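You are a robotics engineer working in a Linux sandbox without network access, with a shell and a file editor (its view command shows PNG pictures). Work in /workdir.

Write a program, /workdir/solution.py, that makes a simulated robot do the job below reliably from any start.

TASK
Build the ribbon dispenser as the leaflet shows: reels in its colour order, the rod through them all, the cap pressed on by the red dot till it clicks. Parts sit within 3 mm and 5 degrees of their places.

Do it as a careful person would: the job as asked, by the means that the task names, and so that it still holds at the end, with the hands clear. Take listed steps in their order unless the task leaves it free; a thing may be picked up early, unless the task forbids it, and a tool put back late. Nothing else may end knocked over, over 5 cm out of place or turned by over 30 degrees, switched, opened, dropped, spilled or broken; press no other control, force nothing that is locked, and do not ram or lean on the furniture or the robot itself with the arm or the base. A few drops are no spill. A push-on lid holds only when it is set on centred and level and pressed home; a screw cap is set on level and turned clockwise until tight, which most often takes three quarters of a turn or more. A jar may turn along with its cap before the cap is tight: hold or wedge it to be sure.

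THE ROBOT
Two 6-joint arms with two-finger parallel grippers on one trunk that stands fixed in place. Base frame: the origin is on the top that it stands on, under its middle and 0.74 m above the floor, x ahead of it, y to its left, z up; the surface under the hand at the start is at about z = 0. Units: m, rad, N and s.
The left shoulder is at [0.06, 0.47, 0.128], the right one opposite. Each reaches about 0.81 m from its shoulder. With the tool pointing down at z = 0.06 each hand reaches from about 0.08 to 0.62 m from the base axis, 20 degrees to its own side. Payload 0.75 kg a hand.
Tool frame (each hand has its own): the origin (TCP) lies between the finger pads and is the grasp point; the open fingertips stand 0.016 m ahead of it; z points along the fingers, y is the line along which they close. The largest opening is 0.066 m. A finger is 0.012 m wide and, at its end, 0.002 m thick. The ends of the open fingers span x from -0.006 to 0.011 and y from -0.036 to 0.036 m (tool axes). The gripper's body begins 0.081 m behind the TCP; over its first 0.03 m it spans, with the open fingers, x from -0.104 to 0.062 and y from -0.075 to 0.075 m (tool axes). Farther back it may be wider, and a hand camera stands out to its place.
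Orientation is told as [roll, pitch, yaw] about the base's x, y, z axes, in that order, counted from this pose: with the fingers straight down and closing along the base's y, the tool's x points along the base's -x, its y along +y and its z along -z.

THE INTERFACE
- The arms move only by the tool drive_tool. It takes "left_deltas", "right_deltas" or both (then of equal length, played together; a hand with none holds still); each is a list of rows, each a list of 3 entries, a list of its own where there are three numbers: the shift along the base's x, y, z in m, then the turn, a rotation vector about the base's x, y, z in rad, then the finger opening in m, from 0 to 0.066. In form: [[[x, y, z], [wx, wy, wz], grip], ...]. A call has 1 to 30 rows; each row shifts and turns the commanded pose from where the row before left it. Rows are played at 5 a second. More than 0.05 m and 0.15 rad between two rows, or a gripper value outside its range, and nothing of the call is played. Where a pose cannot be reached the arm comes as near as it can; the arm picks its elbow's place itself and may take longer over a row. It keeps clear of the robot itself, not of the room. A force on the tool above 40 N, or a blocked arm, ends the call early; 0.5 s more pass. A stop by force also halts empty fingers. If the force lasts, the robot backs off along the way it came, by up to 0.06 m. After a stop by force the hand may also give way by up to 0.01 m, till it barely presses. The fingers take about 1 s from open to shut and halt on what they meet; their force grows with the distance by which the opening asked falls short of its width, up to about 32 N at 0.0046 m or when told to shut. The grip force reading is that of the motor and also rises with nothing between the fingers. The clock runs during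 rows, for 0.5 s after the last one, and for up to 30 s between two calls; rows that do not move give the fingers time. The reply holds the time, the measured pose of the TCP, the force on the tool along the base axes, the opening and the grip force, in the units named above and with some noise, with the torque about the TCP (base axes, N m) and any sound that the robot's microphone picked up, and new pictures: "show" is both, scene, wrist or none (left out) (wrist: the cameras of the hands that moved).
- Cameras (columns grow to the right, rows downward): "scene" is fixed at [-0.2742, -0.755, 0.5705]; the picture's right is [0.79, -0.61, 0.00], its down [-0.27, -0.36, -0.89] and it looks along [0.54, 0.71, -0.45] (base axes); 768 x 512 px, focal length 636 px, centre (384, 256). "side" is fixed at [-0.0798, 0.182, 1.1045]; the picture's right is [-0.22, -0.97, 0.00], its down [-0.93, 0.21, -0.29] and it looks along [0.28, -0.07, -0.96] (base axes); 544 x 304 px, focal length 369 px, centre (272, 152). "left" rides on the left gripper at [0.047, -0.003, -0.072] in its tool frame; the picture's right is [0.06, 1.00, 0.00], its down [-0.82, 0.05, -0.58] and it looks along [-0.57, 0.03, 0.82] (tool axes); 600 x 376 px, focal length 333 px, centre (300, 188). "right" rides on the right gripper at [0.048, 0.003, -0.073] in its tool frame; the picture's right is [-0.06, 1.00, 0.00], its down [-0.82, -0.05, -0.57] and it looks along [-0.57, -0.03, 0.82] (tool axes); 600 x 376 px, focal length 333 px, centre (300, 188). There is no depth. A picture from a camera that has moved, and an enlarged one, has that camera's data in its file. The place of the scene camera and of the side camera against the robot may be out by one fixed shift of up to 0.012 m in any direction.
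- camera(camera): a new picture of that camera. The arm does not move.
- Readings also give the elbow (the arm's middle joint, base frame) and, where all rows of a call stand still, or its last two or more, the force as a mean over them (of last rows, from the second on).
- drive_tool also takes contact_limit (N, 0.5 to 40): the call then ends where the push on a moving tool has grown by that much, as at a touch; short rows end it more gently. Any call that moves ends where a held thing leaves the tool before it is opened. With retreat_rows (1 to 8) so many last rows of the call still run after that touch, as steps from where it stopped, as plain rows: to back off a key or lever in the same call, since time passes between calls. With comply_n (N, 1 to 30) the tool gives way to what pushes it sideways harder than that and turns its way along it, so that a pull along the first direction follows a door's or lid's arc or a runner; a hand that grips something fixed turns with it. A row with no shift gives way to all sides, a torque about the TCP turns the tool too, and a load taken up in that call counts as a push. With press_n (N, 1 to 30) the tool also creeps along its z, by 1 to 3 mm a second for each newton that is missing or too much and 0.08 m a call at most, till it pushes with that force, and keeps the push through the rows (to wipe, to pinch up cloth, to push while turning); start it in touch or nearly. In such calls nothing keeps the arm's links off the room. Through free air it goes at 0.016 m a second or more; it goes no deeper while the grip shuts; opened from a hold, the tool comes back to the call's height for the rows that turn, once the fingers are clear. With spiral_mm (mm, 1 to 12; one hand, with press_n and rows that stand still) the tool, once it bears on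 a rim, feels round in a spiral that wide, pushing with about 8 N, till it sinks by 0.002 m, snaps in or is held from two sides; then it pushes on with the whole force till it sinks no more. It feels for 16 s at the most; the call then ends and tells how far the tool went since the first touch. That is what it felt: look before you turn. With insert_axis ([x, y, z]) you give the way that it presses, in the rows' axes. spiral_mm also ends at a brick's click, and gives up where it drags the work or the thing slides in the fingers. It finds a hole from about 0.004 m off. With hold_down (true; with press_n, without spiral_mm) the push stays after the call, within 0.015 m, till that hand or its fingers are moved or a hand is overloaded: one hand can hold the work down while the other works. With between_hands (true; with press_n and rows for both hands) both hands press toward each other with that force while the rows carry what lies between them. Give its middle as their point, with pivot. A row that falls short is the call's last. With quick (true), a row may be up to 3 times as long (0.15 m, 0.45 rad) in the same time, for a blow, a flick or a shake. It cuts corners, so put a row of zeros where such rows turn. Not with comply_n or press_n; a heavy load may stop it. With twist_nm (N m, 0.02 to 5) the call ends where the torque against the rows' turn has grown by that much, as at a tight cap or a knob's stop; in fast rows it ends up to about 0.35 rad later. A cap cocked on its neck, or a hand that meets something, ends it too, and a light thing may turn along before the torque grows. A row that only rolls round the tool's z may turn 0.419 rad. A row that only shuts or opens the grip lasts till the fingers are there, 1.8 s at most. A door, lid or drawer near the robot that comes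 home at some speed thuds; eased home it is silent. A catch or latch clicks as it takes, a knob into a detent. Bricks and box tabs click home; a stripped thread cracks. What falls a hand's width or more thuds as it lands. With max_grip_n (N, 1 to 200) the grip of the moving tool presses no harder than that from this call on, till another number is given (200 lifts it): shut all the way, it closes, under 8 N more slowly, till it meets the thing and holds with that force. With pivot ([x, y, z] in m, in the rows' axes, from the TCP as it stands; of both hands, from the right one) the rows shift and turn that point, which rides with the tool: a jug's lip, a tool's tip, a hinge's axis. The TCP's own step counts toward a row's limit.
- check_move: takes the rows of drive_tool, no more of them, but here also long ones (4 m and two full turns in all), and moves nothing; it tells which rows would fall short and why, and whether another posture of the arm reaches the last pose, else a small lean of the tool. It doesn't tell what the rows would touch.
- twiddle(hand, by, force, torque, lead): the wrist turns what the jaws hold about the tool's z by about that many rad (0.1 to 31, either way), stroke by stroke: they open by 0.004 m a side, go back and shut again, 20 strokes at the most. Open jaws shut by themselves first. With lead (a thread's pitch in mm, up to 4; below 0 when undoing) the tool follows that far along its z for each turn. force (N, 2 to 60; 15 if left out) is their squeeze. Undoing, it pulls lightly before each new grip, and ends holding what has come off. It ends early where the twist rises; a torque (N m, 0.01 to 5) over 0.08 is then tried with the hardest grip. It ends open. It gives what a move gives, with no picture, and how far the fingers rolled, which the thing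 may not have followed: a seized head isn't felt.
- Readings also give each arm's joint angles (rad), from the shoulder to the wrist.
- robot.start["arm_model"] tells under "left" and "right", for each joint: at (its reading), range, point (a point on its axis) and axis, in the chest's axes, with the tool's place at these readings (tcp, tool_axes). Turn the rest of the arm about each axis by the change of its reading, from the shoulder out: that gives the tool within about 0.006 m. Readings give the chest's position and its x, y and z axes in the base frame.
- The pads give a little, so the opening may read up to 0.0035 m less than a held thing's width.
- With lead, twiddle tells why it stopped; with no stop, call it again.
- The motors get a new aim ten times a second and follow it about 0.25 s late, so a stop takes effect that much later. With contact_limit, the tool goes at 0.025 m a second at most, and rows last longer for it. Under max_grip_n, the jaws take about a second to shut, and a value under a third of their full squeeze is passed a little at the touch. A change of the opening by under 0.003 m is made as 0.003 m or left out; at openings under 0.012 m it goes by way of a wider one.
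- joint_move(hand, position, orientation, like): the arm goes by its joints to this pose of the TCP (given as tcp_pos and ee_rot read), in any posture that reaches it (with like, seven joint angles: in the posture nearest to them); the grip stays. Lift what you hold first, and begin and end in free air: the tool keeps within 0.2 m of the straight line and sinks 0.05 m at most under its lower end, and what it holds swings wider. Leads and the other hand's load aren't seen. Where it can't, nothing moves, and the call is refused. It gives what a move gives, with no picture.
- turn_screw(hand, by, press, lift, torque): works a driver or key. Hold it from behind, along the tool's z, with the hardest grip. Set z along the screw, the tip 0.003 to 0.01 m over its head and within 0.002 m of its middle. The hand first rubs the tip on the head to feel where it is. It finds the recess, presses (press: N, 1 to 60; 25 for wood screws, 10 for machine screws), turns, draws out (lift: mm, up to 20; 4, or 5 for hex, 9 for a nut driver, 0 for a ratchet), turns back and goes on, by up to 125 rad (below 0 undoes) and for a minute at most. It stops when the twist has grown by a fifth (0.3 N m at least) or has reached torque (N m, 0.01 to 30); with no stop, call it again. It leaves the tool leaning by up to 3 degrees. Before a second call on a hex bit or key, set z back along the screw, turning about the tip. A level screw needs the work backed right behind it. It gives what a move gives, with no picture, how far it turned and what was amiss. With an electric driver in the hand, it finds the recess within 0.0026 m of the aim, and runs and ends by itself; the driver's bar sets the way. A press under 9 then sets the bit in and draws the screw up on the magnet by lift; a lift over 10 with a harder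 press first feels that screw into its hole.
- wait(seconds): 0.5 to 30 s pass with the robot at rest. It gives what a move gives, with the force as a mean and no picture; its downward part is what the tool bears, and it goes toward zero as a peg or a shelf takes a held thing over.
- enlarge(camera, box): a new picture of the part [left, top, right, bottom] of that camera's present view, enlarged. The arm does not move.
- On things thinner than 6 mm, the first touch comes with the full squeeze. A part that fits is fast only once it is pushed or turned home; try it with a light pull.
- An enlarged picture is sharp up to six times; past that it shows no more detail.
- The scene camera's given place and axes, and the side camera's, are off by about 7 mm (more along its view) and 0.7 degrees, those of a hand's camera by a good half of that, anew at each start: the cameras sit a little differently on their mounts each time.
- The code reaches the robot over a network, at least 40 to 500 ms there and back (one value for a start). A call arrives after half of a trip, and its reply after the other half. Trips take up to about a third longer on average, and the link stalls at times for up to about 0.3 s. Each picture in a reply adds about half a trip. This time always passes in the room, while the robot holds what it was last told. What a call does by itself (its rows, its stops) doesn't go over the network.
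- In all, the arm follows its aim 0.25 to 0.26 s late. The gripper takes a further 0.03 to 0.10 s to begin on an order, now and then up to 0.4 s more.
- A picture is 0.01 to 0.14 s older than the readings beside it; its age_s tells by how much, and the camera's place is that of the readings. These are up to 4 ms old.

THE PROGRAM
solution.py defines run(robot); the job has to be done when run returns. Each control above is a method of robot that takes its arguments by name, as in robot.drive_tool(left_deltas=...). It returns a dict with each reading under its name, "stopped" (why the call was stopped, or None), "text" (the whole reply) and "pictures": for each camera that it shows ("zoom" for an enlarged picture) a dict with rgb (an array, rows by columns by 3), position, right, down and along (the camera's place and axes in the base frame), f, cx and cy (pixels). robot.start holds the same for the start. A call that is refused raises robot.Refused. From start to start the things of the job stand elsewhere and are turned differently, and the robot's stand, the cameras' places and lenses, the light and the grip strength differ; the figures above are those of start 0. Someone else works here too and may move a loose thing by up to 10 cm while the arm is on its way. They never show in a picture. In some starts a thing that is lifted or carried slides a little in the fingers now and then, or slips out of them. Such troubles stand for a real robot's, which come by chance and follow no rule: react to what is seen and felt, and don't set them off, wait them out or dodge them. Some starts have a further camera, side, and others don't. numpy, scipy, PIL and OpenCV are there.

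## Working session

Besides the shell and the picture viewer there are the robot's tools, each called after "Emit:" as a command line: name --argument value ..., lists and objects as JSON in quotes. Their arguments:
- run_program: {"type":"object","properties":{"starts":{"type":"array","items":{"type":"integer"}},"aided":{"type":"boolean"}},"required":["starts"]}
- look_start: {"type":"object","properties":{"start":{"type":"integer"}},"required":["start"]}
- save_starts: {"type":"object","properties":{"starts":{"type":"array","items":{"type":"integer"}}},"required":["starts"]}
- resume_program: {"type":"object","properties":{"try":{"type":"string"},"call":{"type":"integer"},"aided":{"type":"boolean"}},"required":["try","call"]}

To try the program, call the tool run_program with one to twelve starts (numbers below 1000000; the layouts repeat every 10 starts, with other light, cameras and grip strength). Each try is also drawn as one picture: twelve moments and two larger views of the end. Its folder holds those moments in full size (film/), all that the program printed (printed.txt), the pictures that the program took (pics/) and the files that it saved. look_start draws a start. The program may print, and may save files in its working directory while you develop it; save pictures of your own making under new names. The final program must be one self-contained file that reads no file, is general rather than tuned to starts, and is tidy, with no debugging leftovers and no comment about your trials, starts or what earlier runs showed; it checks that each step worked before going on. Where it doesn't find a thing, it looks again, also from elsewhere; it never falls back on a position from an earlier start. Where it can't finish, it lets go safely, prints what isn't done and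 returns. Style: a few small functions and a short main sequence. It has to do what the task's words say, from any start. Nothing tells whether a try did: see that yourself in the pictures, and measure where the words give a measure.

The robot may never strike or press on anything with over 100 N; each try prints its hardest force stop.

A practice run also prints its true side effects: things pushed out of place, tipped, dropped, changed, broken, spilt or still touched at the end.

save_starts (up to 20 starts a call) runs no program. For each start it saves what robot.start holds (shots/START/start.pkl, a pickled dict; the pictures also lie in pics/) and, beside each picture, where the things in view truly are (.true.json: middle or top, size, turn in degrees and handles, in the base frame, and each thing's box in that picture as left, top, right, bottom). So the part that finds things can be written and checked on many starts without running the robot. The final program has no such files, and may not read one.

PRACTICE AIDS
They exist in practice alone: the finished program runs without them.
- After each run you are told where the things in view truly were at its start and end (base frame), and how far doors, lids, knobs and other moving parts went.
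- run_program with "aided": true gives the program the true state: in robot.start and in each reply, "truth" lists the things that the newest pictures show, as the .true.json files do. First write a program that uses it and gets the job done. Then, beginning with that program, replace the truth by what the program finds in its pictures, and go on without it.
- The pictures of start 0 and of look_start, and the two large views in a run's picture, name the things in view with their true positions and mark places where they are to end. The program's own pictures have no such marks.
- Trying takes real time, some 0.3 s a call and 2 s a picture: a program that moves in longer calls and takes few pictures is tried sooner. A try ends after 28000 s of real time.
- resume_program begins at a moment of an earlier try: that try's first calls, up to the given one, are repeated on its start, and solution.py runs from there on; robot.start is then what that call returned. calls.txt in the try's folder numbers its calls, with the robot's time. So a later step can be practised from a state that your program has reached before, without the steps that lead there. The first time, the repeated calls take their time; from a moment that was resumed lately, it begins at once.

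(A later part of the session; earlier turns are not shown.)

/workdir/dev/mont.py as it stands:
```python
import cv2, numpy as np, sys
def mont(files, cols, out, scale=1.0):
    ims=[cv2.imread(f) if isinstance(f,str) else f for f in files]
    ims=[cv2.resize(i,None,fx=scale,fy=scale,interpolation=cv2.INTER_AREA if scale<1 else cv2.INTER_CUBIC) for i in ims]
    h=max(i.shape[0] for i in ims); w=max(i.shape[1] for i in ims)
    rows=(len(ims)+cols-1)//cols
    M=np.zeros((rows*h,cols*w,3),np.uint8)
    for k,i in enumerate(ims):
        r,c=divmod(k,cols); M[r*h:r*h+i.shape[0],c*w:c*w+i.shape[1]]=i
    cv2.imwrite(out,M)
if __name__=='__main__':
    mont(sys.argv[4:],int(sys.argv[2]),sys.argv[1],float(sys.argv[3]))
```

```bash
cd /workdir && cat dev/show.py dev/common.py | head -120; for d in runs/04[3-5]_* runs/03[78]_*; do echo "$d: $(grep -c 'enter guide bar' $d/log.txt) entries; $(grep 'STEP 9' $d/log.txt); $(grep 'helper left' $d/log.txt | tail -1); $(grep 'hold (' $d/log.txt | tail -1)"; done
```

```text
"""show.py run cols scale n n n-n ...   (suffix r: raw picture)"""
from common import *
run,cols,scale=sys.argv[1],int(sys.argv[2]),float(sys.argv[3]); ims=[]
for a in sys.argv[4:]:
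    r=run
    if ':' in a: r,a=a.split(':')
    raw=a.endswith('r'); a=a.rstrip('r'); lo,hi=(a.split('-')*2)[:2]
    for n in range(int(lo),int(hi)+1):
        if not os.path.exists(f'{rundir(r)}/n{n:03d}.pkl'): continue
        v,B,C,d=getnote(r,n); ims.append(overlay(v,[] if raw else B,C,max(scale,1),f"{r if r!=run else ''} {n} {d['label']} "+' '.join(f'{b.match:.2f}' for b in B)))
mont(ims,cols,'/workdir/dev/m1.png',min(scale,1))
import sys,pickle,glob,os
sys.path.insert(0,'/workdir/dev')
from mont import mont
for _f in sorted(glob.glob('/workdir/src/[a-y]_*.py')): exec(compile(open(_f).read(),_f,'exec'),globals())
np.set_printoptions(precision=2,suppress=True,linewidth=190)
def load(f): return pickle.load(open(f,'rb'))
def note(*a): pass
say=print
def campose(p):
    R=np.c_[p['right'],p['down'],p['along']]; u,_,v=np.linalg.svd(R); return pose(np.array(p['position'])*1e3,u@v)
def tw(T): return twist(T)/RADIANS
def overlay(view,bodies,covers=(),scale=1,label=''):
    im=cv2.resize(np.ascontiguousarray(view.rgb[...,::-1]),None,fx=scale,fy=scale,interpolation=cv2.INTER_CUBIC)
    for b in bodies:
        t=Trace(view,b,[*bodies,*covers],3)
        if not len(t.points): continue
        m,w=t.misses(1.0)
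        for p,ww in zip(t.pixels,w):
            q=((p+0.5)*scale-0.5)*16
            cv2.circle(im,(int(q[0]),int(q[1])),8,(0,255,0) if ww>0.15 else (255,0,255),-1,cv2.LINE_AA,4)
    cv2.putText(im,label,(3,14),0,0.5,(0,255,255),1)
    return im
def unpack(d):
    b=Body(None,None); b.__dict__.update(d)
    if isinstance(d['shape'],str): b.name=d['shape']; b.shape=globals()[d['shape']]
    else: b.name='?'; b.shape=Shape(); b.shape.__dict__.update(d['shape'])
    return b
def rundir(r): return r if os.path.isdir(r) else sorted(glob.glob(f'/workdir/runs/{r}*'))[-1]
def getnote(run,n):
    d=load(f'{rundir(run)}/n{int(n):03d}.pkl')
    v=View(dict(rgb=cv2.imdecode(d['jpg'],1),f=d['f'],cx=d['centre'][0]+.5,cy=d['centre'][1]+.5),d['pose'])
    B=[unpack(b) for b in d['bodies']]
    for b in B: b.carrier=None if b.carrier is None else B[b.carrier]
    return v,B,[unpack(b) for b in d['covers']],d
runs/043_start1016: 0 entries; ; ; [c256 t414 p65] hold (52, 0, 6) 15 0 margin 10
runs/043_start106: 0 entries; ; ; [c231 t425 p51] hold (52, 0, 6) 15 0 margin 10
runs/043_start306: 0 entries; ; ; [c289 t458 p51] hold (52, 0, 6) 15 0 margin 10
runs/043_start9: 0 entries; ; ; [c201 t376 p53] hold (52, 0, 6) 15 0 margin 10
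runs/044_start1016: 0 entries; ; ; [c223 t356 p44] hold (52, 0, 6) 15 0 margin 10
runs/044_start713: 0 entries; ; ; [c233 t475 p58] hold (52, 0, 6) 15 0 margin 10
runs/044_start9: 0 entries; ; ; [c206 t376 p45] hold (52, 0, 6) 15 0 margin 10
runs/045_start7000: 2 entries; [c368 t589 p74] STEP 9 call 368; [c373 t601 p74] helper left 45 [ 42.27 232.55 169.99]; [c451 t737 p114] hold (0, 0, 13.5) 5 0 margin 10
runs/045_start7101: 1 entries; [c350 t595 p64] STEP 9 call 350; [c357 t613 p64] helper left 35 [ 21.72 117.6  170.83]; [c362 t620 p67] hold (0, 0, 13.5) 5 0 margin 10
runs/045_start7202: 1 entries; [c392 t746 p172] STEP 9 call 392; [c398 t762 p172] helper left 45 [ 23.84 185.9  170.14]; [c465 t827 p191] hold (40, 0, 13.5) 5 0 margin 10
runs/045_start7303: 1 entries; [c426 t927 p199] STEP 9 call 426; [c431 t943 p199] helper left 5 [ 18.76 123.56 170.39]; [c440 t949 p204] hold (0, 0, 13.5) -5 -13 margin 10
runs/045_start7404: 1 entries; [c373 t654 p45] STEP 9 call 373; [c380 t672 p45] helper left 25 [-10.59 130.69 170.82]; [c385 t680 p48] hold (0, 0, 13.5) 5 0 margin 10
runs/045_start7505: 1 entries; [c357 t756 p181] STEP 9 call 357; [c363 t773 p181] helper left 5 [ 21.03 128.75 169.53]; [c368 t780 p185] hold (0, 0, 13.5) 5 0 margin 10
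runs/045_start7606: 9 entries; [c345 t590 p73] STEP 9 call 345; [c350 t604 p73] helper left 45 [ -9.82 235.07 170.19]; [c354 t610 p76] hold (0, 0, 13.5) 5 0 margin 10
runs/045_start7707: 5 entries; [c367 t741 p95] STEP 9 call 367; [c375 t763 p95] helper left 45 [  6.03 117.95 170.46]; [c478 t1092 p269] hold (0, 0, 13.5) 5 0 margin 10
runs/045_start7808: 1 entries; [c360 t793 p243] STEP 9 call 360; [c365 t807 p243] helper left 45 [-72.72 155.94 169.93]; [c382 t814 p250] hold (40, 0, 13.5) -5 0 margin 10
runs/045_start7909: 1 entries; [c357 t744 p87] STEP 9 call 357; [c363 t760 p87] helper left 45 [ 60.11 272.13 170.85]; [c367 t767 p91] hold (0, 0, 13.5) 5 0 margin 10
runs/037_start300: 1 entries; [c384 t641 p89] STEP 9 call 384; [c390 t654 p89] helper left 45 [ 43.85 232.4  170.49]; [c394 t660 p92] hold (0, 0, 13.5) 5 0 margin 10
runs/037_start301: 1 entries; [c439 t746 p126] STEP 9 call 439; [c445 t761 p127] helper left 35 [ 34.14 122.75 170.34]; [c449 t766 p130] hold (0, 0, 13.5) 5 0 margin 10
runs/037_start302: 1 entries; [c376 t599 p49] STEP 9 call 376; [c382 t614 p49] helper left 45 [ 25.15 183.29 170.72]; [c420 t669 p55] hold (0, 0, 13.5) 5 0 margin 10
runs/037_start303: 1 entries; [c349 t648 p71] STEP 9 call 349; [c358 t670 p71] helper left 5 [ 17.74 127.9  170.22]; [c368 t678 p76] hold (0, 0, 13.5) -5 -13 margin 10
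runs/037_start304: 1 entries; [c331 t557 p66] STEP 9 call 331; [c337 t573 p66] helper left 25 [ -8.38 131.18 170.87]; [c342 t580 p69] hold (0, 0, 13.5) 5 0 margin 10
runs/037_start305: 3 entries; [c404 t654 p69] STEP 9 call 404; [c410 t670 p69] helper left 5 [ 19.05 128.24 170.49]; [c414 t675 p73] hold (0, 0, 13.5) 5 0 margin 10
runs/037_start306: 1 entries; [c435 t668 p85] STEP 9 call 435; [c441 t683 p85] helper left 45 [ -8.59 232.53 170.07]; [c446 t690 p89] hold (0, 0, 13.5) 5 0 margin 10
runs/037_start307: 1 entries; [c383 t668 p77] STEP 9 call 383; [c389 t684 p77] helper left 45 [  8.79 120.19 170.45]; [c393 t690 p81] hold (0, 0, 13.5) 5 0 margin 10
runs/037_start308: 1 entries; [c393 t692 p63] STEP 9 call 393; [c400 t710 p63] helper left 45 [-70.18 159.77 170.12]; [c417 t716 p70] hold (40, 0, 13.5) -5 0 margin 10
runs/037_start309: 1 entries; [c373 t734 p77] STEP 9 call 373; [c378 t748 p77] helper left 45 [ 60.4  264.24 171.15]; [c382 t754 p81] hold (0, 0, 13.5) 5 0 margin 10
runs/038_start1016: 1 entries; [c397 t700 p180] STEP 9 call 397; [c402 t712 p180] helper left 45 [-12.85 225.03 170.99]; [c407 t720 p183] hold (0, 0, 13.5) 5 0 margin 10
runs/038_start2117: 1 entries; [c413 t681 p81] STEP 9 call 413; [c418 t695 p81] helper left 45 [  7.4  118.59 170.08]; [c423 t702 p85] hold (0, 0, 13.5) 5 0 margin 10
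runs/038_start3218: 2 entries; [c472 t720 p58] STEP 9 call 472; [c478 t736 p58] helper left 45 [-64.85 137.9  171.03]; [c482 t741 p62] hold (0, 0, 13.5) 5 0 margin 10
runs/038_start410: 2 entries; [c362 t600 p55] STEP 9 call 362; [c367 t613 p55] helper left 45 [ 41.89 231.39 170.54]; [c373 t622 p58] hold (0, 0, 13.5) 5 0 margin 10
runs/038_start4319: 1 entries; [c348 t667 p44] STEP 9 call 348; [c353 t681 p44] helper left 45 [ 62.43 273.8  170.58]; [c357 t688 p47] hold (0, 0, 13.5) 5 0 margin 10
runs/038_start511: 0 entries; ; ; [c168 t288 p30] hold (0, 0, 3) 20 0 margin 10
runs/038_start5425: 1 entries; [c357 t609 p55] STEP 9 call 357; [c362 t624 p56] helper left 5 [ 19.51 128.91 169.94]; [c366 t630 p59] hold (0, 0, 13.5) 5 0 margin 10
runs/038_start612: 2 entries; [c361 t611 p66] STEP 9 call 361; [c367 t626 p66] helper left 45 [ 24.48 182.46 170.13]; [c415 t678 p75] hold (40, 0, 13.5) 5 0 margin 10
runs/038_start6538: 1 entries; [c361 t643 p68] STEP 9 call 361; [c367 t659 p68] helper left 45 [-66.1  157.15 170.69]; [c371 t665 p72] hold (0, 0, 13.5) 5 0 margin 10
runs/038_start713: 3 entries; [c358 t731 p131] STEP 9 call 358; [c364 t748 p131] helper left 5 [ 22.38 130.96 169.04]; [c373 t754 p135] hold (0, 0, 13.5) -5 -13 margin 10
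runs/038_start814: 1 entries; [c375 t612 p69] STEP 9 call 375; [c381 t627 p69] helper left 25 [ -6.81 132.72 170.55]; [c387 t636 p73] hold (0, 0, 13.5) 5 0 margin 10
runs/038_start915: 1 entries; [c340 t920 p281] STEP 9 call 340; [c345 t936 p281] helper left 5 [ 19.98 129.15 169.94]; [c350 t945 p284] hold (0, 0, 13.5) 5 0 margin 10
```

```bash
cd /workdir && sed -n '/STEP 9/,$p' runs/045_start7000/log.txt | cut -c1-220 | head -90
```

```text
[c368 t589 p74] STEP 9 call 368
[c373 t601 p74] helper left 45 [ 42.27 232.55 169.99]
[c376 t607 p77] #136 rest ['BOARD 0.89/254 [ 0.2  0.1  0.4 -0.4 -0.  -0. ]']
[c376 t607 p77] #137 guide bar ['BAR 0.88/132 [-0.4 -1.4 -0.   1.1 -0.  -0.1]']
[c377 t607 p77] hold (0, 0, 13.5) 5 0 margin 10
[c381 t617 p78] #138 pick guide bar [ 0.4  0.3 -2.6  0.1  0.1 -0. ] z 23.1 ['BAR 0.89/124 [ 0.4  0.3 -2.6  0.1  0.1 -0. ]']
[c387 t628 p78] grip 16.9 [-0.73 -0.5  -0.04  0.24 -0.13 -0.12]
[c393 t641 p79] #139 sight [ 1.7  1.1 -2.7 -0.3 -0.3 -0.5] ['BASE 0.84/154 [ 0.4  0.3  0.1  0.2 -0.3 -0.3]', 'CHEEK 1.00/47', 'CHEEK 0.80/6', 'REEL 0.99/71', 'REEL 0.94/61', 'REEL 0.99/29', 'REEL 0.26/0', 'ROD 0.89/40', 
[c393 t641 p79]    learn left [ 2.22  1.04 -3.15 -0.44 -0.33 -0.52] chi 13.7
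[c394 t641 p79] #140 sight [-1.1 -0.1  2.7  0.5  0.   0.6] ['BASE 0.97/33 [-1.1 -0.1  2.7  0.5  0.   0.6]', 'CHEEK 1.00/12', 'CHEEK 0.00/0', 'REEL 0.00/0', 'REEL 0.96/50', 'REEL 0.93/282', 'REEL 0.00/0', 'ROD 0.68/3', 'C
[c394 t641 p79]    learn right [ 0.24  0.56  0.34  0.11 -0.29  0.24] chi 0.99
[c394 t641 p79] #141 measure guide bar [ 1.8  0.  -0.6 -0.  -0.2 -0.1] ['BAR 0.93/205 [ 1.8  0.  -0.6 -0.  -0.2 -0.1]']
[c394 t641 p79] #142 measure guide bar [ 1.8  0.  -0.6 -0.  -0.2 -0.1] ['BAR 0.93/205 [ 1.8  0.  -0.6 -0.  -0.2 -0.1]']
[c403 t655 p79] #143 sight [ 1.   0.5 -2.3 -0.  -0.2 -0.4] ['BASE 0.80/102 [ 0.1  0.2  0.2  0.1 -0.2 -0.1]', 'CHEEK 1.00/47', 'CHEEK 0.00/0', 'REEL 0.96/88', 'REEL 0.89/94', 'REEL 0.84/2', 'REEL 0.00/0', 'ROD 0.90/40', '
[c403 t655 p79]    learn left [ 1.27  0.87 -2.02  0.05 -0.48 -0.16] chi 5.37
[c404 t655 p79] #144 sight [-0.6 -1.1  1.8 -0.2  0.1  0.1] ['BASE 0.92/29 [-0.6 -1.1  1.8 -0.2  0.1  0.1]', 'CHEEK 1.00/49', 'CHEEK 0.00/0', 'REEL 1.00/21', 'REEL 0.00/0', 'REEL 0.92/167', 'REEL 0.00/0', 'ROD 1.00/6', 'C
[c404 t655 p79]    learn right [ 0.19 -0.54  0.11 -0.09 -0.33 -0.05] chi 0.61
[c404 t655 p80] #145 measure guide bar [-0.1 -0.  -2.5 -0.   0.6 -0.2] ['BAR 0.92/197 [-0.1 -0.  -2.5 -0.   0.6 -0.2]']
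[c404 t655 p80] #146 measure guide bar [-0.1 -0.  -2.5 -0.   0.6 -0.2] ['BAR 0.92/197 [-0.1 -0.  -2.5 -0.   0.6 -0.2]']
[c404 t655 p80] line up guide bar [ 0.  0. 17.] [ 0.77  0.4  -3.64  0.14  0.36  0.02] in hand [   3.12    0.03   16.37 -179.85   -0.49    7.19]
[c407 t659 p80] #147 sight [ 0.7  1.3 -2.2  0.2 -0.1 -0. ] ['BASE 0.81/107 [ 0.2  0.4 -0.1  0.1 -0.1 -0.1]', 'CHEEK 1.00/47', 'CHEEK 0.00/0', 'REEL 0.97/83', 'REEL 0.90/92', 'REEL 1.00/4', 'REEL 0.00/0', 'ROD 0.90/40', '
[c407 t659 p80]    learn left [ 0.91  1.01 -2.09  0.07 -0.39 -0.05] chi 5.27
[c408 t659 p80] #148 sight [-1.9 -1.9  0.7  0.3  0.7 -0.5] ['BASE 0.99/54 [-1.9 -1.9  0.7  0.3  0.7 -0.5]', 'CHEEK 0.98/41', 'CHEEK 0.00/0', 'REEL 0.89/25', 'REEL 1.00/2', 'REEL 0.90/183', 'REEL 0.00/0', 'ROD 1.00/4', 'C
[c408 t659 p80]    learn right [-1.29 -1.22 -1.08  0.41  0.35 -0.57] chi 8.03
[c408 t659 p82] #149 measure guide bar [-1.7 -0.  -0.6  0.  -0.3  0. ] ['BAR 0.86/201 [-1.7 -0.  -0.6  0.  -0.3  0. ]']
[c408 t659 p82] #150 measure guide bar [-1.7 -0.  -0.6  0.  -0.3  0. ] ['BAR 0.86/201 [-1.7 -0.  -0.6  0.  -0.3  0. ]']
[c408 t659 p82] line up guide bar [ 0.  0. 17.] [-0.79  1.29  1.49 -0.48 -0.89  0.53] in hand [   1.43    0.03   17.11 -179.83   -0.49    7.66]
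[c412 t667 p83] #151 sight [ 1.8  1.5 -0.7 -0.3 -0.8  0.6] ['BASE 0.82/100 [ 0.1  0.1  0.3  0.1 -0.2 -0.1]', 'CHEEK 1.00/47', 'CHEEK 0.00/0', 'REEL 0.95/89', 'REEL 0.90/101', 'REEL 0.98/8', 'REEL 0.00/0', 'ROD 0.86/40', 
[c412 t667 p83]    learn left [ 0.76  1.05 -1.68  0.07 -0.42  0.16] chi 4.17
[c413 t667 p83] #152 sight [-0.4 -2.4  1.6 -0.7  0.2 -0.7] ['BASE 1.00/33 [-0.4 -2.4  1.6 -0.7  0.2 -0.7]', 'CHEEK 0.99/38', 'CHEEK 0.00/0', 'REEL 1.00/17', 'REEL 1.00/2', 'REEL 0.92/170', 'REEL 0.00/0', 'ROD 1.00/6', 'C
[c413 t667 p83]    learn right [ 0.13 -1.63  0.14 -0.61 -0.18 -0.55] chi 5.43
[c413 t667 p83] #153 measure guide bar [ 1.9  0.   0.3 -0.   0.6 -0. ] ['BAR 0.94/198 [ 1.9  0.   0.3 -0.   0.6 -0. ]']
[c413 t667 p83] #154 measure guide bar [ 1.9  0.   0.3 -0.   0.6 -0. ] ['BAR 0.94/198 [ 1.9  0.   0.3 -0.   0.6 -0. ]']
[c413 t667 p83] line up guide bar [ 0.  0. 17.] [ 1.3  -0.05 -1.98  0.91  1.11  0.27] in hand [   3.32    0.04   16.66 -179.87   -0.51    6.67]
[c414 t670 p83] enter guide bar [ 0.7   1.52 10.22  0.31  0.07 -0.01] [-1.  -6.7 -2.1]
[c415 t670 p84] #155 sight [ 0.   2.1 -1.5  0.7 -0.1  0.7] ['BASE 0.84/102 [-0.1  0.2  0.5  0.4 -0.2 -0.1]', 'CHEEK 1.00/47', 'CHEEK 0.00/0', 'REEL 0.97/90', 'REEL 0.91/77', 'REEL 1.00/1', 'REEL 0.00/0', 'ROD 0.90/41', '
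[c415 t670 p84]    learn left [ 0.13  1.04 -1.34  0.07 -0.29  0.29] chi 2.5
[c416 t670 p84] #156 sight [-1.1 -0.4  0.5  0.5  0.5 -0.8] ['BASE 0.80/85 [-1.1 -0.4  0.5  0.5  0.5 -0.8]', 'CHEEK 1.00/52', 'CHEEK 0.00/0', 'REEL 0.96/33', 'REEL 0.00/0', 'REEL 0.93/154', 'REEL 0.00/0', 'ROD 1.00/4', 'C
[c416 t670 p84]    learn right [-1.01  0.39 -0.72  0.62  0.24 -0.55] chi 7.59
[c416 t670 p84] #157 measure guide bar [-1.3 -0.  -0.2 -0.  -0.4  0. ] ['BAR 0.93/197 [-1.3 -0.  -0.2 -0.  -0.4  0. ]']
[c416 t670 p84] #158 measure guide bar [-1.3 -0.  -0.2 -0.  -0.4  0. ] ['BAR 0.93/197 [-1.3 -0.  -0.2 -0.  -0.4  0. ]']
[c416 t670 p84] entered guide bar [ 0.27  0.82 11.65 -0.91 -0.76  0.11] in hand [   2.07    0.04   17.   -179.84   -0.43    7.31]
[c419 t674 p84] #159 sight [ 1.8  0.7 -1.  -0.6 -0.6  0.9] ['BASE 0.83/98 [ 0.1  0.   0.1 -0.1 -0.2 -0.1]', 'CHEEK 0.99/47', 'CHEEK 0.00/0', 'REEL 0.98/85', 'REEL 0.88/99', 'REEL 0.99/5', 'REEL 0.00/0', 'ROD 0.86/40', 'C
[c419 t674 p84]    learn left [ 1.53  0.88 -1.6   0.04 -0.38  0.64] chi 6.65
[c420 t674 p85] #160 sight [-0.3 -0.2  2.2 -0.2  0.2  0.2] ['BASE 0.92/31 [-0.3 -0.2  2.2 -0.2  0.2  0.2]', 'CHEEK 1.00/37', 'CHEEK 0.00/0', 'REEL 0.90/24', 'REEL 1.00/3', 'REEL 0.91/176', 'REEL 0.00/0', 'ROD 1.00/5', 'C
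[c420 t674 p85]    learn right [ 0.82  0.43  0.73 -0.18 -0.19  0.7 ] chi 3.86
[c420 t674 p85] #161 measure guide bar [ 1.1  0.   0.6 -0.   0.1 -0. ] ['BAR 0.93/197 [ 1.1  0.   0.6 -0.   0.1 -0. ]']
[c420 t674 p85] #162 measure guide bar [ 1.1  0.   0.6 -0.   0.1 -0. ] ['BAR 0.93/197 [ 1.1  0.   0.6 -0.   0.1 -0. ]']
[c420 t674 p85] line up guide bar [ 0.  0. 17.] [-0.4  -1.49 -1.35  0.78  0.46 -1.12] in hand [   3.13    0.03   16.3  -179.85   -0.47    7.23]
[c426 t683 p85] #163 sight [ 0.3  0.4 -2.4  0.2 -0.1 -0.2] ['BASE 0.84/107 [ 0.2  0.3 -0.1  0.1 -0.1 -0.1]', 'CHEEK 1.00/47', 'CHEEK 0.00/0', 'REEL 0.96/82', 'REEL 0.89/88', 'REEL 0.99/4', 'REEL 0.00/0', 'ROD 0.88/40', '
[c426 t683 p85]    learn left [ 1.04  0.61 -1.68 -0.01 -0.28  0.37] chi 4.36
[c427 t683 p85] #164 sight [-1.3 -1.3  0.8  0.2  0.6 -0.5] ['BASE 0.99/50 [-1.3 -1.3  0.8  0.2  0.6 -0.5]', 'CHEEK 0.99/40', 'CHEEK 0.00/0', 'REEL 0.92/23', 'REEL 1.00/2', 'REEL 0.89/186', 'REEL 0.00/0', 'ROD 1.00/5', 'C
[c427 t683 p85]    learn right [-0.52 -0.88 -0.77  0.17  0.33 -0.22] chi 3.28
[c427 t683 p88] #165 measure guide bar [-1.3 -0.  -0.7  0.  -0.1  0. ] ['BAR 0.88/198 [-1.3 -0.  -0.7  0.  -0.1  0. ]']
[c427 t683 p88] #166 measure guide bar [-1.3 -0.  -0.7  0.  -0.1  0. ] ['BAR 0.88/198 [-1.3 -0.  -0.7  0.  -0.1  0. ]']
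[c427 t683 p88] line up guide bar [ 0.  0. 17.] [-0.49  1.12  0.93 -0.32 -0.54  0.51] in hand [   1.84    0.04   17.08 -179.84   -0.47    7.39]
[c430 t689 p88] #167 sight [ 1.1  1.  -0.7 -0.3 -0.6  0.5] ['BASE 0.85/101 [ 0.1  0.1  0.1  0.  -0.1 -0.1]', 'CHEEK 0.99/47', 'CHEEK 0.00/0', 'REEL 0.97/87', 'REEL 0.91/99', 'REEL 1.00/6', 'REEL 0.00/0', 'ROD 0.87/41', '
[c430 t689 p88]    learn left [ 0.66  0.6  -1.37 -0.12 -0.27  0.37] chi 3.12
[c431 t689 p89] #168 sight [-0.1 -1.7  1.5 -0.5  0.2 -0.6] ['BASE 0.98/33 [-0.1 -1.7  1.5 -0.5  0.2 -0.6]', 'CHEEK 0.99/38', 'CHEEK 0.00/0', 'REEL 1.00/20', 'REEL 0.92/2', 'REEL 0.89/176', 'REEL 0.00/0', 'ROD 1.00/5', 'C
[c431 t689 p89]    learn right [ 0.38 -1.28  0.28 -0.65 -0.05 -0.32] chi 3.39
[c431 t689 p89] #169 measure guide bar [ 1.1  0.   0.3 -0.   0.3 -0. ] ['BAR 0.91/198 [ 1.1  0.   0.3 -0.   0.3 -0. ]']
[c431 t689 p89] #170 measure guide bar [ 1.1  0.   0.3 -0.   0.3 -0. ] ['BAR 0.91/198 [ 1.1  0.   0.3 -0.   0.3 -0. ]']
[c431 t689 p89] line up guide bar [ 0.  0. 17.] [ 0.17  0.24 -1.49  0.78  0.65  0.19] in hand [   2.88    0.04   16.74 -179.86   -0.49    6.92]
[c432 t692 p89] enter guide bar [-0.51  0.52 10.28 -0.01  0.31 -0.03] [ 0.  -0.5 -1. ]
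[c433 t692 p89] #171 sight [-0.6  1.  -1.   0.2 -0.1  0.7] ['BASE 0.85/102 [-0.2  0.   0.4  0.2 -0.1 -0.1]', 'CHEEK 0.96/48', 'CHEEK 0.00/0', 'REEL 0.95/90', 'REEL 0.93/85', 'REEL 1.00/1', 'REEL 0.00/0', 'ROD 0.90/41', '
[c433 t692 p89]    learn left [-0.26  0.16 -0.72 -0.42 -0.15  0.44] chi 1.68
[c434 t692 p89] #172 sight [ 0.3 -0.8  0.7 -0.1  0.  -0.9] ['BASE 0.97/54 [ 0.3 -0.8  0.7 -0.1  0.  -0.9]', 'CHEEK 1.00/43', 'CHEEK 0.00/0', 'REEL 0.88/30', 'REEL 0.71/1', 'REEL 0.91/151', 'REEL 0.00/0', 'ROD 1.00/3', 'C
[c434 t692 p89]    learn right [ 0.14 -0.68  0.07 -0.53 -0.13 -0.52] chi 3.51
[c434 t692 p89] #173 measure guide bar [-0.6 -0.  -0.1 -0.  -1.3 -0. ] ['BAR 0.92/196 [-0.6 -0.  -0.1 -0.  -1.3 -0. ]']
[c434 t692 p89] #174 measure guide bar [-0.6 -0.  -0.1 -0.  -1.3 -0. ] ['BAR 0.92/196 [-0.6 -0.  -0.1 -0.  -1.3 -0. ]']
[c434 t692 p89] entered guide bar [-0.68  0.45 10.45 -0.12 -0.95  0.11] in hand [   2.29    0.04   16.91 -179.77   -0.56    9.03]
[c435 t695 p89] lower [-0.7   0.36  8.93  0.07  0.13  0.17] [ 2.6 10.8  3.4]
[c436 t697 p89] lower [ 0.02  0.18  6.72 -0.04  0.14  0.08] [-1.1 -7.4 -3.3]
[c440 t702 p101] #175 sight [ 0.8  1.2 -1.5  0.2 -0.1  0.8] ['BASE 0.83/152 [-0.   0.2 -0.1  0.1 -0.1 -0.1]', 'CHEEK 0.98/48', 'CHEEK 0.87/31', 'REEL 0.97/90', 'REEL 0.96/105', 'REEL 0.95/96', 'REEL 0.98/94', 'ROD 0.92/4
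[c440 t702 p101]    learn left [ 0.96  0.88 -1.41 -0.34 -0.21  0.52] chi 5.45
[c441 t702 p102] #176 sight [ 1.5  0.7 -0.4  0.3 -0.5 -0.3] ['BASE 0.84/106 [ 1.5  0.7 -0.4  0.3 -0.5 -0.3]', 'CHEEK 0.96/85', 'CHEEK 0.00/0', 'REEL 0.97/192', 'REEL 0.97/188', 'REEL 0.96/263', 'REEL 0.00/0', 'ROD 1.00/6
[c441 t702 p102]    learn right [ 2.16  1.35 -1.65 -0.02 -0.74  0.1 ] chi 17.08
[c441 t702 p102] #177 measure guide bar [-0.1 -1.1  5.9  1.1 -4.2 -0.4] ['BAR 0.80/232 [-0.1 -1.1  5.9  1.1 -4.2 -0.4]']
[c441 t702 p102] #178 measure guide bar [-0.1 -1.1  5.9  1.1 -4.2 -0.4] ['BAR 0.80/232 [-0.1 -1.1  5.9  1.1 -4.2 -0.4]']
[c441 t702 p102] placed guide bar 0.8 [-0.08 -1.11  5.93  1.09 -4.18 -0.36]
[c445 t719 p113] #179 sight [-1.1 -0.4  0.2 -0.2  0.5  0.3] ['BASE 0.84/146 [-0.4 -0.1  0.1 -0.  -0.  -0. ]', 'CHEEK 0.97/48', 'CHEEK 0.88/17', 'REEL 0.98/89', 'REEL 0.96/105', 'REEL 0.96/77', 'REEL 0.97/90', 'ROD 0.93/4
[c445 t719 p113]    learn left [-0.05  0.22 -1.44 -0.25 -0.19  0.37] chi 3.42
[c446 t719 p113] #180 sight [-0.3  0.5  1.2  0.3 -0.1  0.1] ['BASE 0.88/95 [-0.3  0.5  1.2  0.3 -0.1  0.1]', 'CHEEK 1.00/96', 'CHEEK 0.00/0', 'REEL 0.97/211', 'REEL 0.98/157', 'REEL 0.93/299', 'REEL 0.00/0', 'ROD 1.00/1'
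[c446 t719 p113]    learn right [-0.3   0.72 -0.1   0.03 -0.26  0.38] chi 2.82
[c446 t719 p113] #181 measure guide bar [-0.1 -1.4  6.9  0.1 -4.7 -0.8] ['BAR 0.89/235 [-0.1 -1.4  6.9  0.1 -4.7 -0.8]']
[c446 t719 p114] #182 measure guide bar [-0.1 -1.4  6.9  0.1 -4.7 -0.8] ['BAR 0.89/235 [-0.1 -1.4  6.9  0.1 -4.7 -0.8]']
[c446 t719 p114] placed guide bar 0.89 [-0.06 -1.44  6.86  0.06 -4.69 -0.76]
[c446 t719 p114] TROUBLE guide bar the guide bar is not in its place
[c451 t737 p114] hold (0, 0, 13.5) 5 0 margin 10
[c455 t743 p114] #183 pick guide bar [-1.2  0.2 -0.3  0.  -0.1  0. ] z 33.4 ['BAR 0.99/121 [-1.2  0.2 -0.3  0.  -0.1  0. ]']
```

```bash
cd /workdir && python3 dev/show.py 045_start7000 2 1.4 175 176 178 179 && echo ok
```

```text
ok
```

View /workdir/dev/m1.png

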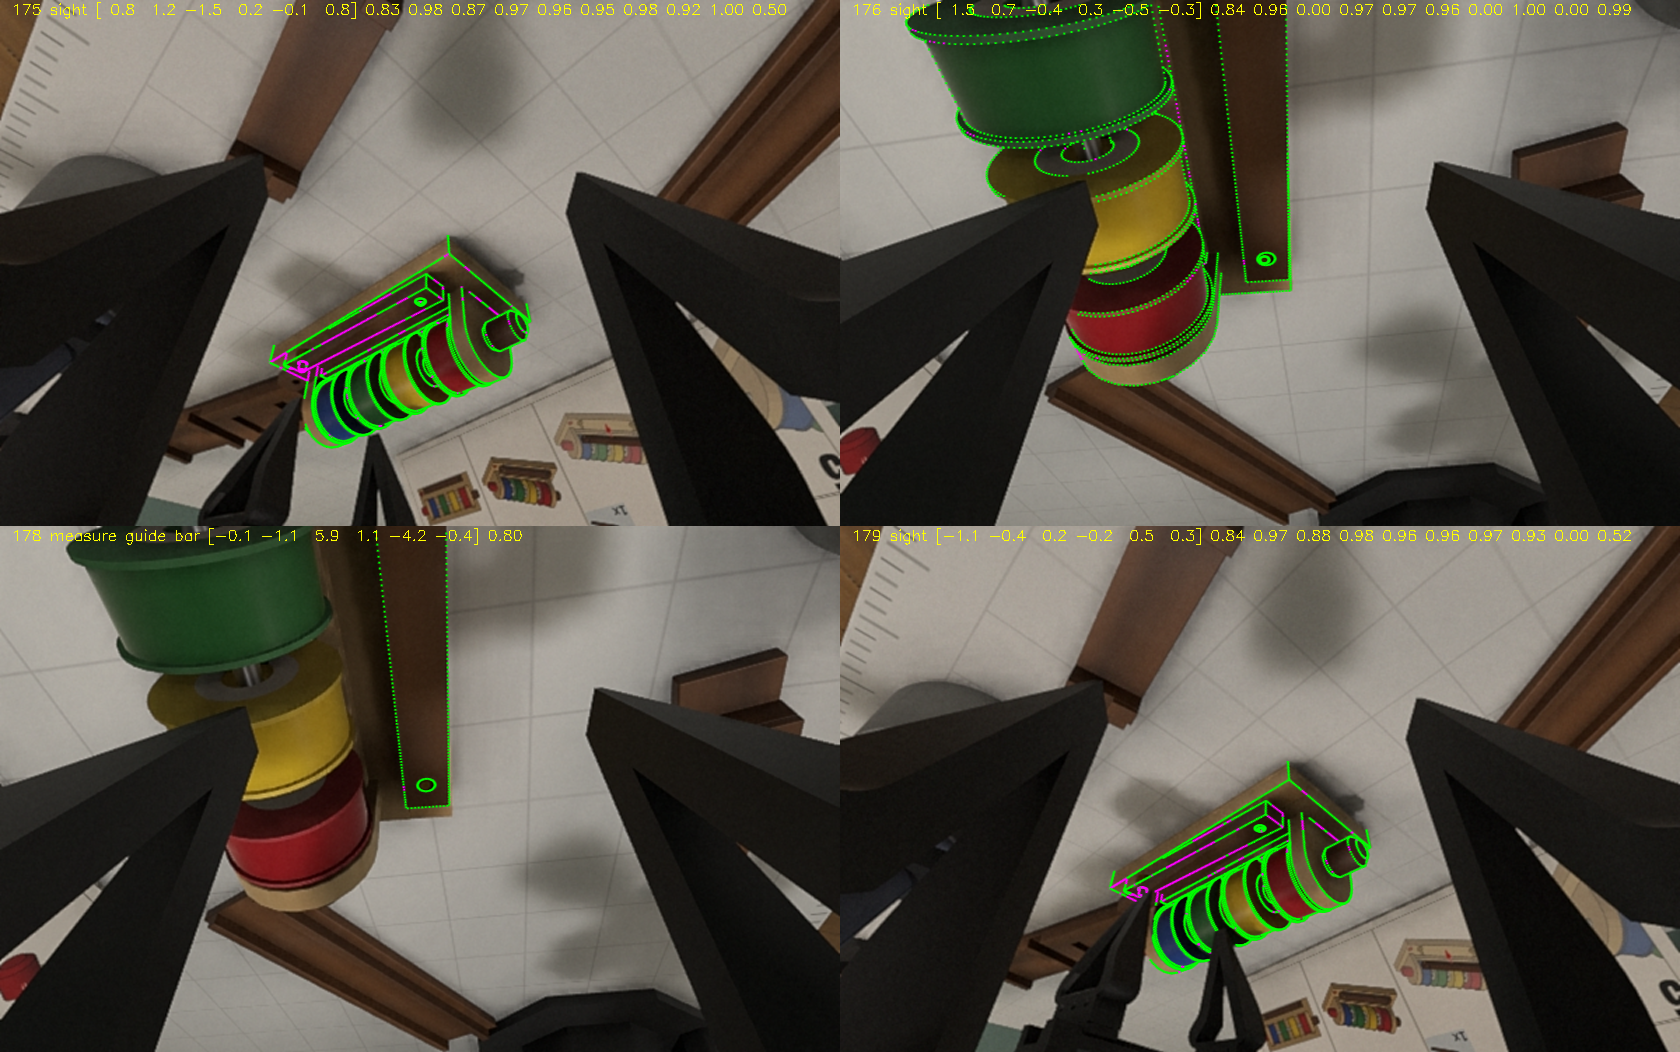

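```bash
cd /workdir && for r in 7202 7808; do sed -n '/STEP 9/,$p' runs/045_start$r/log.txt | grep -v learn | cut -c1-150 | tail -22; done
```

```text
[c468 t842 p192] #154 pick guide bar [-0.2  0.1  0.3 -0.1 -0.3  0. ] z 25.0 ['BAR 0.89/155 [-0.2  0.1  0.3 -0.1 -0.3  0. ]']
[c473 t852 p192] grip 16.8 [-0.52  0.86 -0.1  -0.13  0.03 -0.05]
[c479 t865 p192] #155 sight [ 0.8  2.8 -0.2  0.  -0.2 -0.2] ['BASE 0.87/156 [ 0.6  0.8 -0.6 -0.1 -0.1 -0.1]', 'CHEEK 0.99/48', 'CHEEK 0.98/8', 'REEL 0
[c480 t865 p193] #156 sight [-0.3 -0.2  0.1  0.2  0.2 -0.1] ['BASE 0.86/37 [-0.3 -0.2  0.1  0.2  0.2 -0.1]', 'CHEEK 0.99/38', 'CHEEK 1.00/8', 'REEL 0.
[c480 t865 p193] #157 measure guide bar [ 0.7  0.5 -0.4 -0.   0.6 -0.5] ['BAR 0.98/267 [ 0.7  0.5 -0.4 -0.   0.6 -0.5]']
[c480 t865 p193] #158 measure guide bar [ 0.7  0.5 -0.4 -0.   0.6 -0.5] ['BAR 0.98/267 [ 0.7  0.5 -0.4 -0.   0.6 -0.5]']
[c484 t871 p193] #159 sight [ 0.5  0.8 -0.3 -0.3 -0.4  0.2] ['BASE 0.90/109 [ 0.5  1.  -0.6 -0.2 -0.2  0.2]', 'CHEEK 0.93/48', 'CHEEK 0.00/0', 'REEL 0
[c485 t871 p193] #160 sight [-0.9 -0.8  0.  -0.2  0.5 -0. ] ['BASE 0.79/39 [-0.9 -0.8  0.  -0.2  0.5 -0. ]', 'CHEEK 0.96/33', 'CHEEK 1.00/21', 'REEL 0
[c485 t871 p193] #161 measure guide bar [-0.1 -0.  -0.3 -0.   0.1 -0. ] ['BAR 0.91/261 [-0.1 -0.  -0.3 -0.   0.1 -0. ]']
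[c485 t871 p193] #162 measure guide bar [-0.1 -0.  -0.3 -0.   0.1 -0. ] ['BAR 0.91/261 [-0.1 -0.  -0.3 -0.   0.1 -0. ]']
[c485 t871 p193] line up guide bar [ 0.  0. 17.] [-0.4   0.17 -0.39  0.55  0.18 -0.39] in hand [ -38.     -0.46   17.55 -179.86   -0.86    6.72]
[c486 t874 p193] enter guide bar [ 0.7  -0.16  6.74 -0.14 -0.16 -0.01] [-0.5 -1.2 -3.5]
[c487 t874 p194] #163 sight [ 0.6  0.8 -0.3  0.  -0.4  0.1] ['BASE 0.91/136 [ 0.6  1.1 -0.8 -0.  -0.2  0. ]', 'CHEEK 0.92/48', 'CHEEK 0.00/0', 'REEL 0
[c488 t874 p194] #164 sight [-0.5 -0.9 -0.1 -0.2  0.4 -0.3] ['BASE 0.83/57 [-0.5 -0.9 -0.1 -0.2  0.4 -0.3]', 'CHEEK 0.96/26', 'CHEEK 1.00/26', 'REEL 0
[c488 t874 p194] #165 measure guide bar [-0.1 -0.1 -0.3 -0.   0.2 -0. ] ['BAR 0.95/259 [-0.1 -0.1 -0.3 -0.   0.2 -0. ]']
[c488 t874 p194] #166 measure guide bar [-0.1 -0.1 -0.3 -0.   0.2 -0. ] ['BAR 0.95/259 [-0.1 -0.1 -0.3 -0.   0.2 -0. ]']
[c488 t874 p194] entered guide bar [ 0.6  -0.13  6.55  0.04 -0.04  0.15] in hand [ -38.11   -0.41   17.83 -179.87   -0.87    6.48]
[c493 t882 p195] #167 sight [ 0.7  1.   0.2  0.4 -0.5  0.3] ['BASE 0.95/150 [ 0.7  0.9 -0.6 -0.1 -0.3 -0.2]', 'CHEEK 0.96/48', 'CHEEK 0.99/36', 'REEL 
[c494 t882 p195] #168 sight [-0.4 -0.1 -0.9  0.5  0.8  0. ] ['BASE 0.91/121 [-0.4 -0.1 -0.9  0.5  0.8  0. ]', 'CHEEK 0.89/78', 'CHEEK 1.00/22', 'REEL 
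[c494 t882 p195] #169 measure guide bar [ 0.2 -1.   0.2 -0.6  0.   0.1] ['BAR 0.88/252 [ 0.2 -1.   0.2 -0.6  0.   0.1]']
[c494 t882 p195] #170 measure guide bar [ 0.2 -1.   0.2 -0.6  0.   0.1] ['BAR 0.88/252 [ 0.2 -1.   0.2 -0.6  0.   0.1]']
[c494 t882 p195] placed guide bar 0.88 [ 0.23 -0.98  0.15 -0.62  0.02  0.05]
[c389 t836 p251] grip 16.9 [ 0.43  0.31 -0.17  0.08 -0.03  0.  ]
[c393 t846 p251] #146 sight [-0.2  2.7 -1.3  0.3 -0.2 -0.1] ['BASE 0.81/153 [ 0.2  0.4 -0.2 -0.  -0.1 -0.1]', 'CHEEK 0.99/47', 'CHEEK 1.00/7', 'REEL 0
[c394 t846 p252] #147 sight [ 0.5 -0.6  0.8  0.1  0.1 -0.1] ['BASE 0.91/37 [ 0.5 -0.6  0.8  0.1  0.1 -0.1]', 'CHEEK 0.89/30', 'CHEEK 0.87/55', 'REEL 0
[c394 t846 p252] #148 measure guide bar [ 0.4  0.3 -1.2 -0.  -0.8 -0.2] ['BAR 0.91/288 [ 0.4  0.3 -1.2 -0.  -0.8 -0.2]']
[c394 t846 p252] #149 measure guide bar [ 0.4  0.3 -1.2 -0.  -0.8 -0.2] ['BAR 0.91/288 [ 0.4  0.3 -1.2 -0.  -0.8 -0.2]']
[c398 t852 p252] #150 sight [-0.1  1.6 -1.3 -0.1 -0.3  0.2] ['BASE 0.89/109 [ 0.1  1.  -0.6 -0.3 -0.   0.1]', 'CHEEK 0.96/47', 'CHEEK 0.00/0', 'REEL 0
[c399 t852 p252] #151 sight [-0.  -1.   0.7 -0.1  0.2 -0.4] ['BASE 0.60/35 [-0.  -1.   0.7 -0.1  0.2 -0.4]', 'CHEEK 0.65/23', 'CHEEK 0.80/43', 'REEL 0
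[c399 t852 p253] #152 measure guide bar [-0.   0.  -0.2 -0.   0.2 -0.1] ['BAR 0.92/282 [-0.   0.  -0.2 -0.   0.2 -0.1]']
[c399 t852 p253] #153 measure guide bar [-0.   0.  -0.2 -0.   0.2 -0.1] ['BAR 0.92/282 [-0.   0.  -0.2 -0.   0.2 -0.1]']
[c399 t852 p253] line up guide bar [ 0.  0. 17.] [ 0.36 -0.73 -0.43 -0.05  0.21  0.19] in hand [-40.74  -0.28  11.35 179.85   0.43   6.85]
[c400 t855 p253] enter guide bar [1.35 0.02 8.66 0.25 0.06 0.14] [-0.5 -8.7 -2.6]
[c401 t855 p253] #154 sight [-0.2  1.1 -0.7  0.1 -0.2  0.5] ['BASE 0.92/125 [-0.2  0.5 -0.4 -0.1  0.1  0. ]', 'CHEEK 0.94/47', 'CHEEK 0.00/0', 'REEL 0
[c402 t855 p253] #155 sight [ 0.6 -0.9  0.4  0.   0.4 -0.5] ['BASE 0.91/56 [ 0.6 -0.9  0.4  0.   0.4 -0.5]', 'CHEEK 0.71/15', 'CHEEK 0.73/42', 'REEL 0
[c402 t855 p256] #156 measure guide bar [-0.  -0.1 -0.2 -0.  -0.   0. ] ['BAR 0.89/280 [-0.  -0.1 -0.2 -0.  -0.   0. ]']
[c402 t855 p256] #157 measure guide bar [-0.  -0.1 -0.2 -0.  -0.   0. ] ['BAR 0.89/280 [-0.  -0.1 -0.2 -0.  -0.   0. ]']
[c402 t855 p256] entered guide bar [ 0.75  0.03  8.7   0.07 -0.19  0.22] in hand [-40.79  -0.23  11.49 179.85   0.39   6.85]
[c403 t861 p256] lower [ 0.64  0.13  6.54  0.13 -0.13  0.11] [-0.3 -3.9 -2.5]
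[c407 t866 p257] #158 sight [-0.8  0.5 -0.8 -0.4 -0.3  0.2] ['BASE 0.90/144 [-0.   0.3 -0.2 -0.2 -0.1 -0.1]', 'CHEEK 0.98/47', 'CHEEK 0.98/34', 'REEL 
[c408 t866 p257] #159 sight [ 0.7 -1.1  0.   0.3  0.2  0.2] ['BASE 0.90/161 [ 0.7 -1.1  0.   0.3  0.2  0.2]', 'CHEEK 0.92/79', 'CHEEK 0.96/42', 'REEL 
[c408 t866 p257] #160 measure guide bar [ 0.6 -1.   0.2 -0.1  0.2  0. ] ['BAR 0.88/268 [ 0.6 -1.   0.2 -0.1  0.2  0. ]']
[c408 t866 p257] #161 measure guide bar [ 0.6 -1.   0.2 -0.1  0.2  0. ] ['BAR 0.88/268 [ 0.6 -1.   0.2 -0.1  0.2  0. ]']
[c408 t866 p257] placed guide bar 0.88 [ 0.59 -1.02  0.21 -0.13  0.18  0.  ]
```

```bash
cd /workdir && python3 dev/show.py 045_start7202 2 1.5 159 160 162 168 && echo ok; grep -h "placed guide bar" runs/03[0-9]_*/log.txt runs/04*/log.txt | cut -d' ' -f4- | tail -50
```

```text
ok
placed guide bar 0.85 [-0.19 -1.33  0.39 -2.17  0.    0.05]
placed guide bar 0.92 [ 0.41  0.03 -0.27  1.3   0.26  0.03]
placed guide bar 0.98 [-0.4  -0.96  0.3  -2.72  0.16  0.18]
placed guide bar 0.93 [ 0.28 -0.37 -0.07 -1.59  0.14 -0.15]
placed guide bar 0.88 [ 0.14 -0.91 -0.01 -1.02  0.13  0.18]
placed guide bar 0.99 [-0.09 -0.74  0.22  0.21  0.08 -0.02]
placed guide bar 0.92 [ 0.15 -0.66  0.13 -0.37  0.13  0.35]
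placed guide bar 0.99 [-0.23 -0.7   0.18 -0.19  0.13  0.06]
placed guide bar 0.94 [ 0.38 -1.16  0.21 -0.17  0.14  0.06]
placed guide bar 0.92 [ 0.08 -0.49  0.34 -0.02  0.15  0.28]
placed guide bar 0.86 [ 0.5  -1.12  0.45 -0.11  0.01  0.04]
placed guide bar 0.98 [ 0.24 -1.11  0.28 -1.3   0.11  0.14]
placed guide bar 0.94 [ 0.32 -1.06  0.54 -0.51  0.    0.04]
placed guide bar 0.84 [ 0.25 -0.99  0.15 -0.32  0.06  0.27]
placed guide bar 0.9 [ 0.39 -0.99 -0.18 -0.49  0.01  0.02]
placed guide bar 0.9 [ 0.47 -1.16  0.82  0.59 -0.21 -0.15]
placed guide bar 0.88 [ 0.32 -0.73 -0.12 -0.61  0.28  0.38]
placed guide bar 0.99 [ 0.72 -0.91 -0.31 -0.3   0.11 -0.16]
placed guide bar 0.94 [-0.07 -0.87  0.06 -1.3   0.32  0.06]
placed guide bar 0.97 [ 0.34 -0.56 -0.2   0.45  0.33  0.4 ]
placed guide bar 0.93 [ 0.32 -1.13  0.41  0.41 -0.1  -0.21]
placed guide bar 0.85 [ 0.28 -0.49 -0.32 -0.02  0.14  0.03]
placed guide bar 0.94 [ 0.42 -0.9   0.32 -0.53  0.07  0.  ]
placed guide bar 0.88 [ 0.13 -0.75 -0.14  0.06  0.1   0.02]
placed guide bar 0.91 [-0.22 -0.85 -0.13 -1.2   0.12  0.12]
placed guide bar 0.87 [ 0.23 -0.94  0.08 -0.7   0.19  0.25]
placed guide bar 0.95 [ 0.4  -0.72  0.04 -0.56  0.08  0.23]
placed guide bar 0.85 [ 0.22 -1.09 -0.    0.11  0.01 -0.06]
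placed guide bar 0.94 [-0.2  -1.01  0.2  -1.44  0.18  0.03]
placed guide bar 0.99 [ 0.23 -0.7   0.12  1.15  0.11  0.08]
placed guide bar 0.87 [-0.13 -1.15  0.09 -1.88  0.07  0.02]
placed guide bar 0.9 [ 0.23 -0.68 -0.13 -0.96  0.32  0.32]
placed guide bar 0.98 [-0.32 -0.7   0.27  0.17  0.17  0.07]
placed guide bar 0.9 [ 0.3  -1.15  0.2  -0.55  0.09  0.01]
placed guide bar 0.94 [-0.13 -0.51  0.05  0.59  0.1   0.42]
placed guide bar 0.97 [-0.07 -0.17 -0.18 -1.57  0.18  0.2 ]
placed guide bar 0.9 [-0.13 -0.63  0.39  0.8   0.06  0.19]
placed guide bar 0.8 [-0.08 -1.11  5.93  1.09 -4.18 -0.36]
placed guide bar 0.89 [-0.06 -1.44  6.86  0.06 -4.69 -0.76]
placed guide bar 0.85 [ 0.31 -0.88  0.08 -1.06  0.15  0.11]
placed guide bar 0.88 [ 0.23 -0.98  0.15 -0.62  0.02  0.05]
placed guide bar 0.98 [-0.16 -1.26  0.26 -2.73  0.12  0.02]
placed guide bar 0.92 [-0.39 -0.99  0.32 -0.7   0.13 -0.08]
placed guide bar 0.99 [ 0.2  -0.82 -0.02  0.77  0.09  0.07]
placed guide bar 0.91 [-0.33 -0.88  0.45 -1.55  0.03  0.02]
placed guide bar 0.87 [-0.01 -0.94  5.99  1.54 -4.21 -0.29]
placed guide bar 0.94 [-0.02 -1.57  6.77  2.01 -4.81 -0.86]
placed guide bar 0.87 [ 0.36 -0.72  0.04  1.66  0.29 -0.19]
placed guide bar 0.88 [ 0.59 -1.02  0.21 -0.13  0.18  0.  ]
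placed guide bar 0.81 [ 0.36 -1.03 -0.12 -1.54  0.21  0.32]
```

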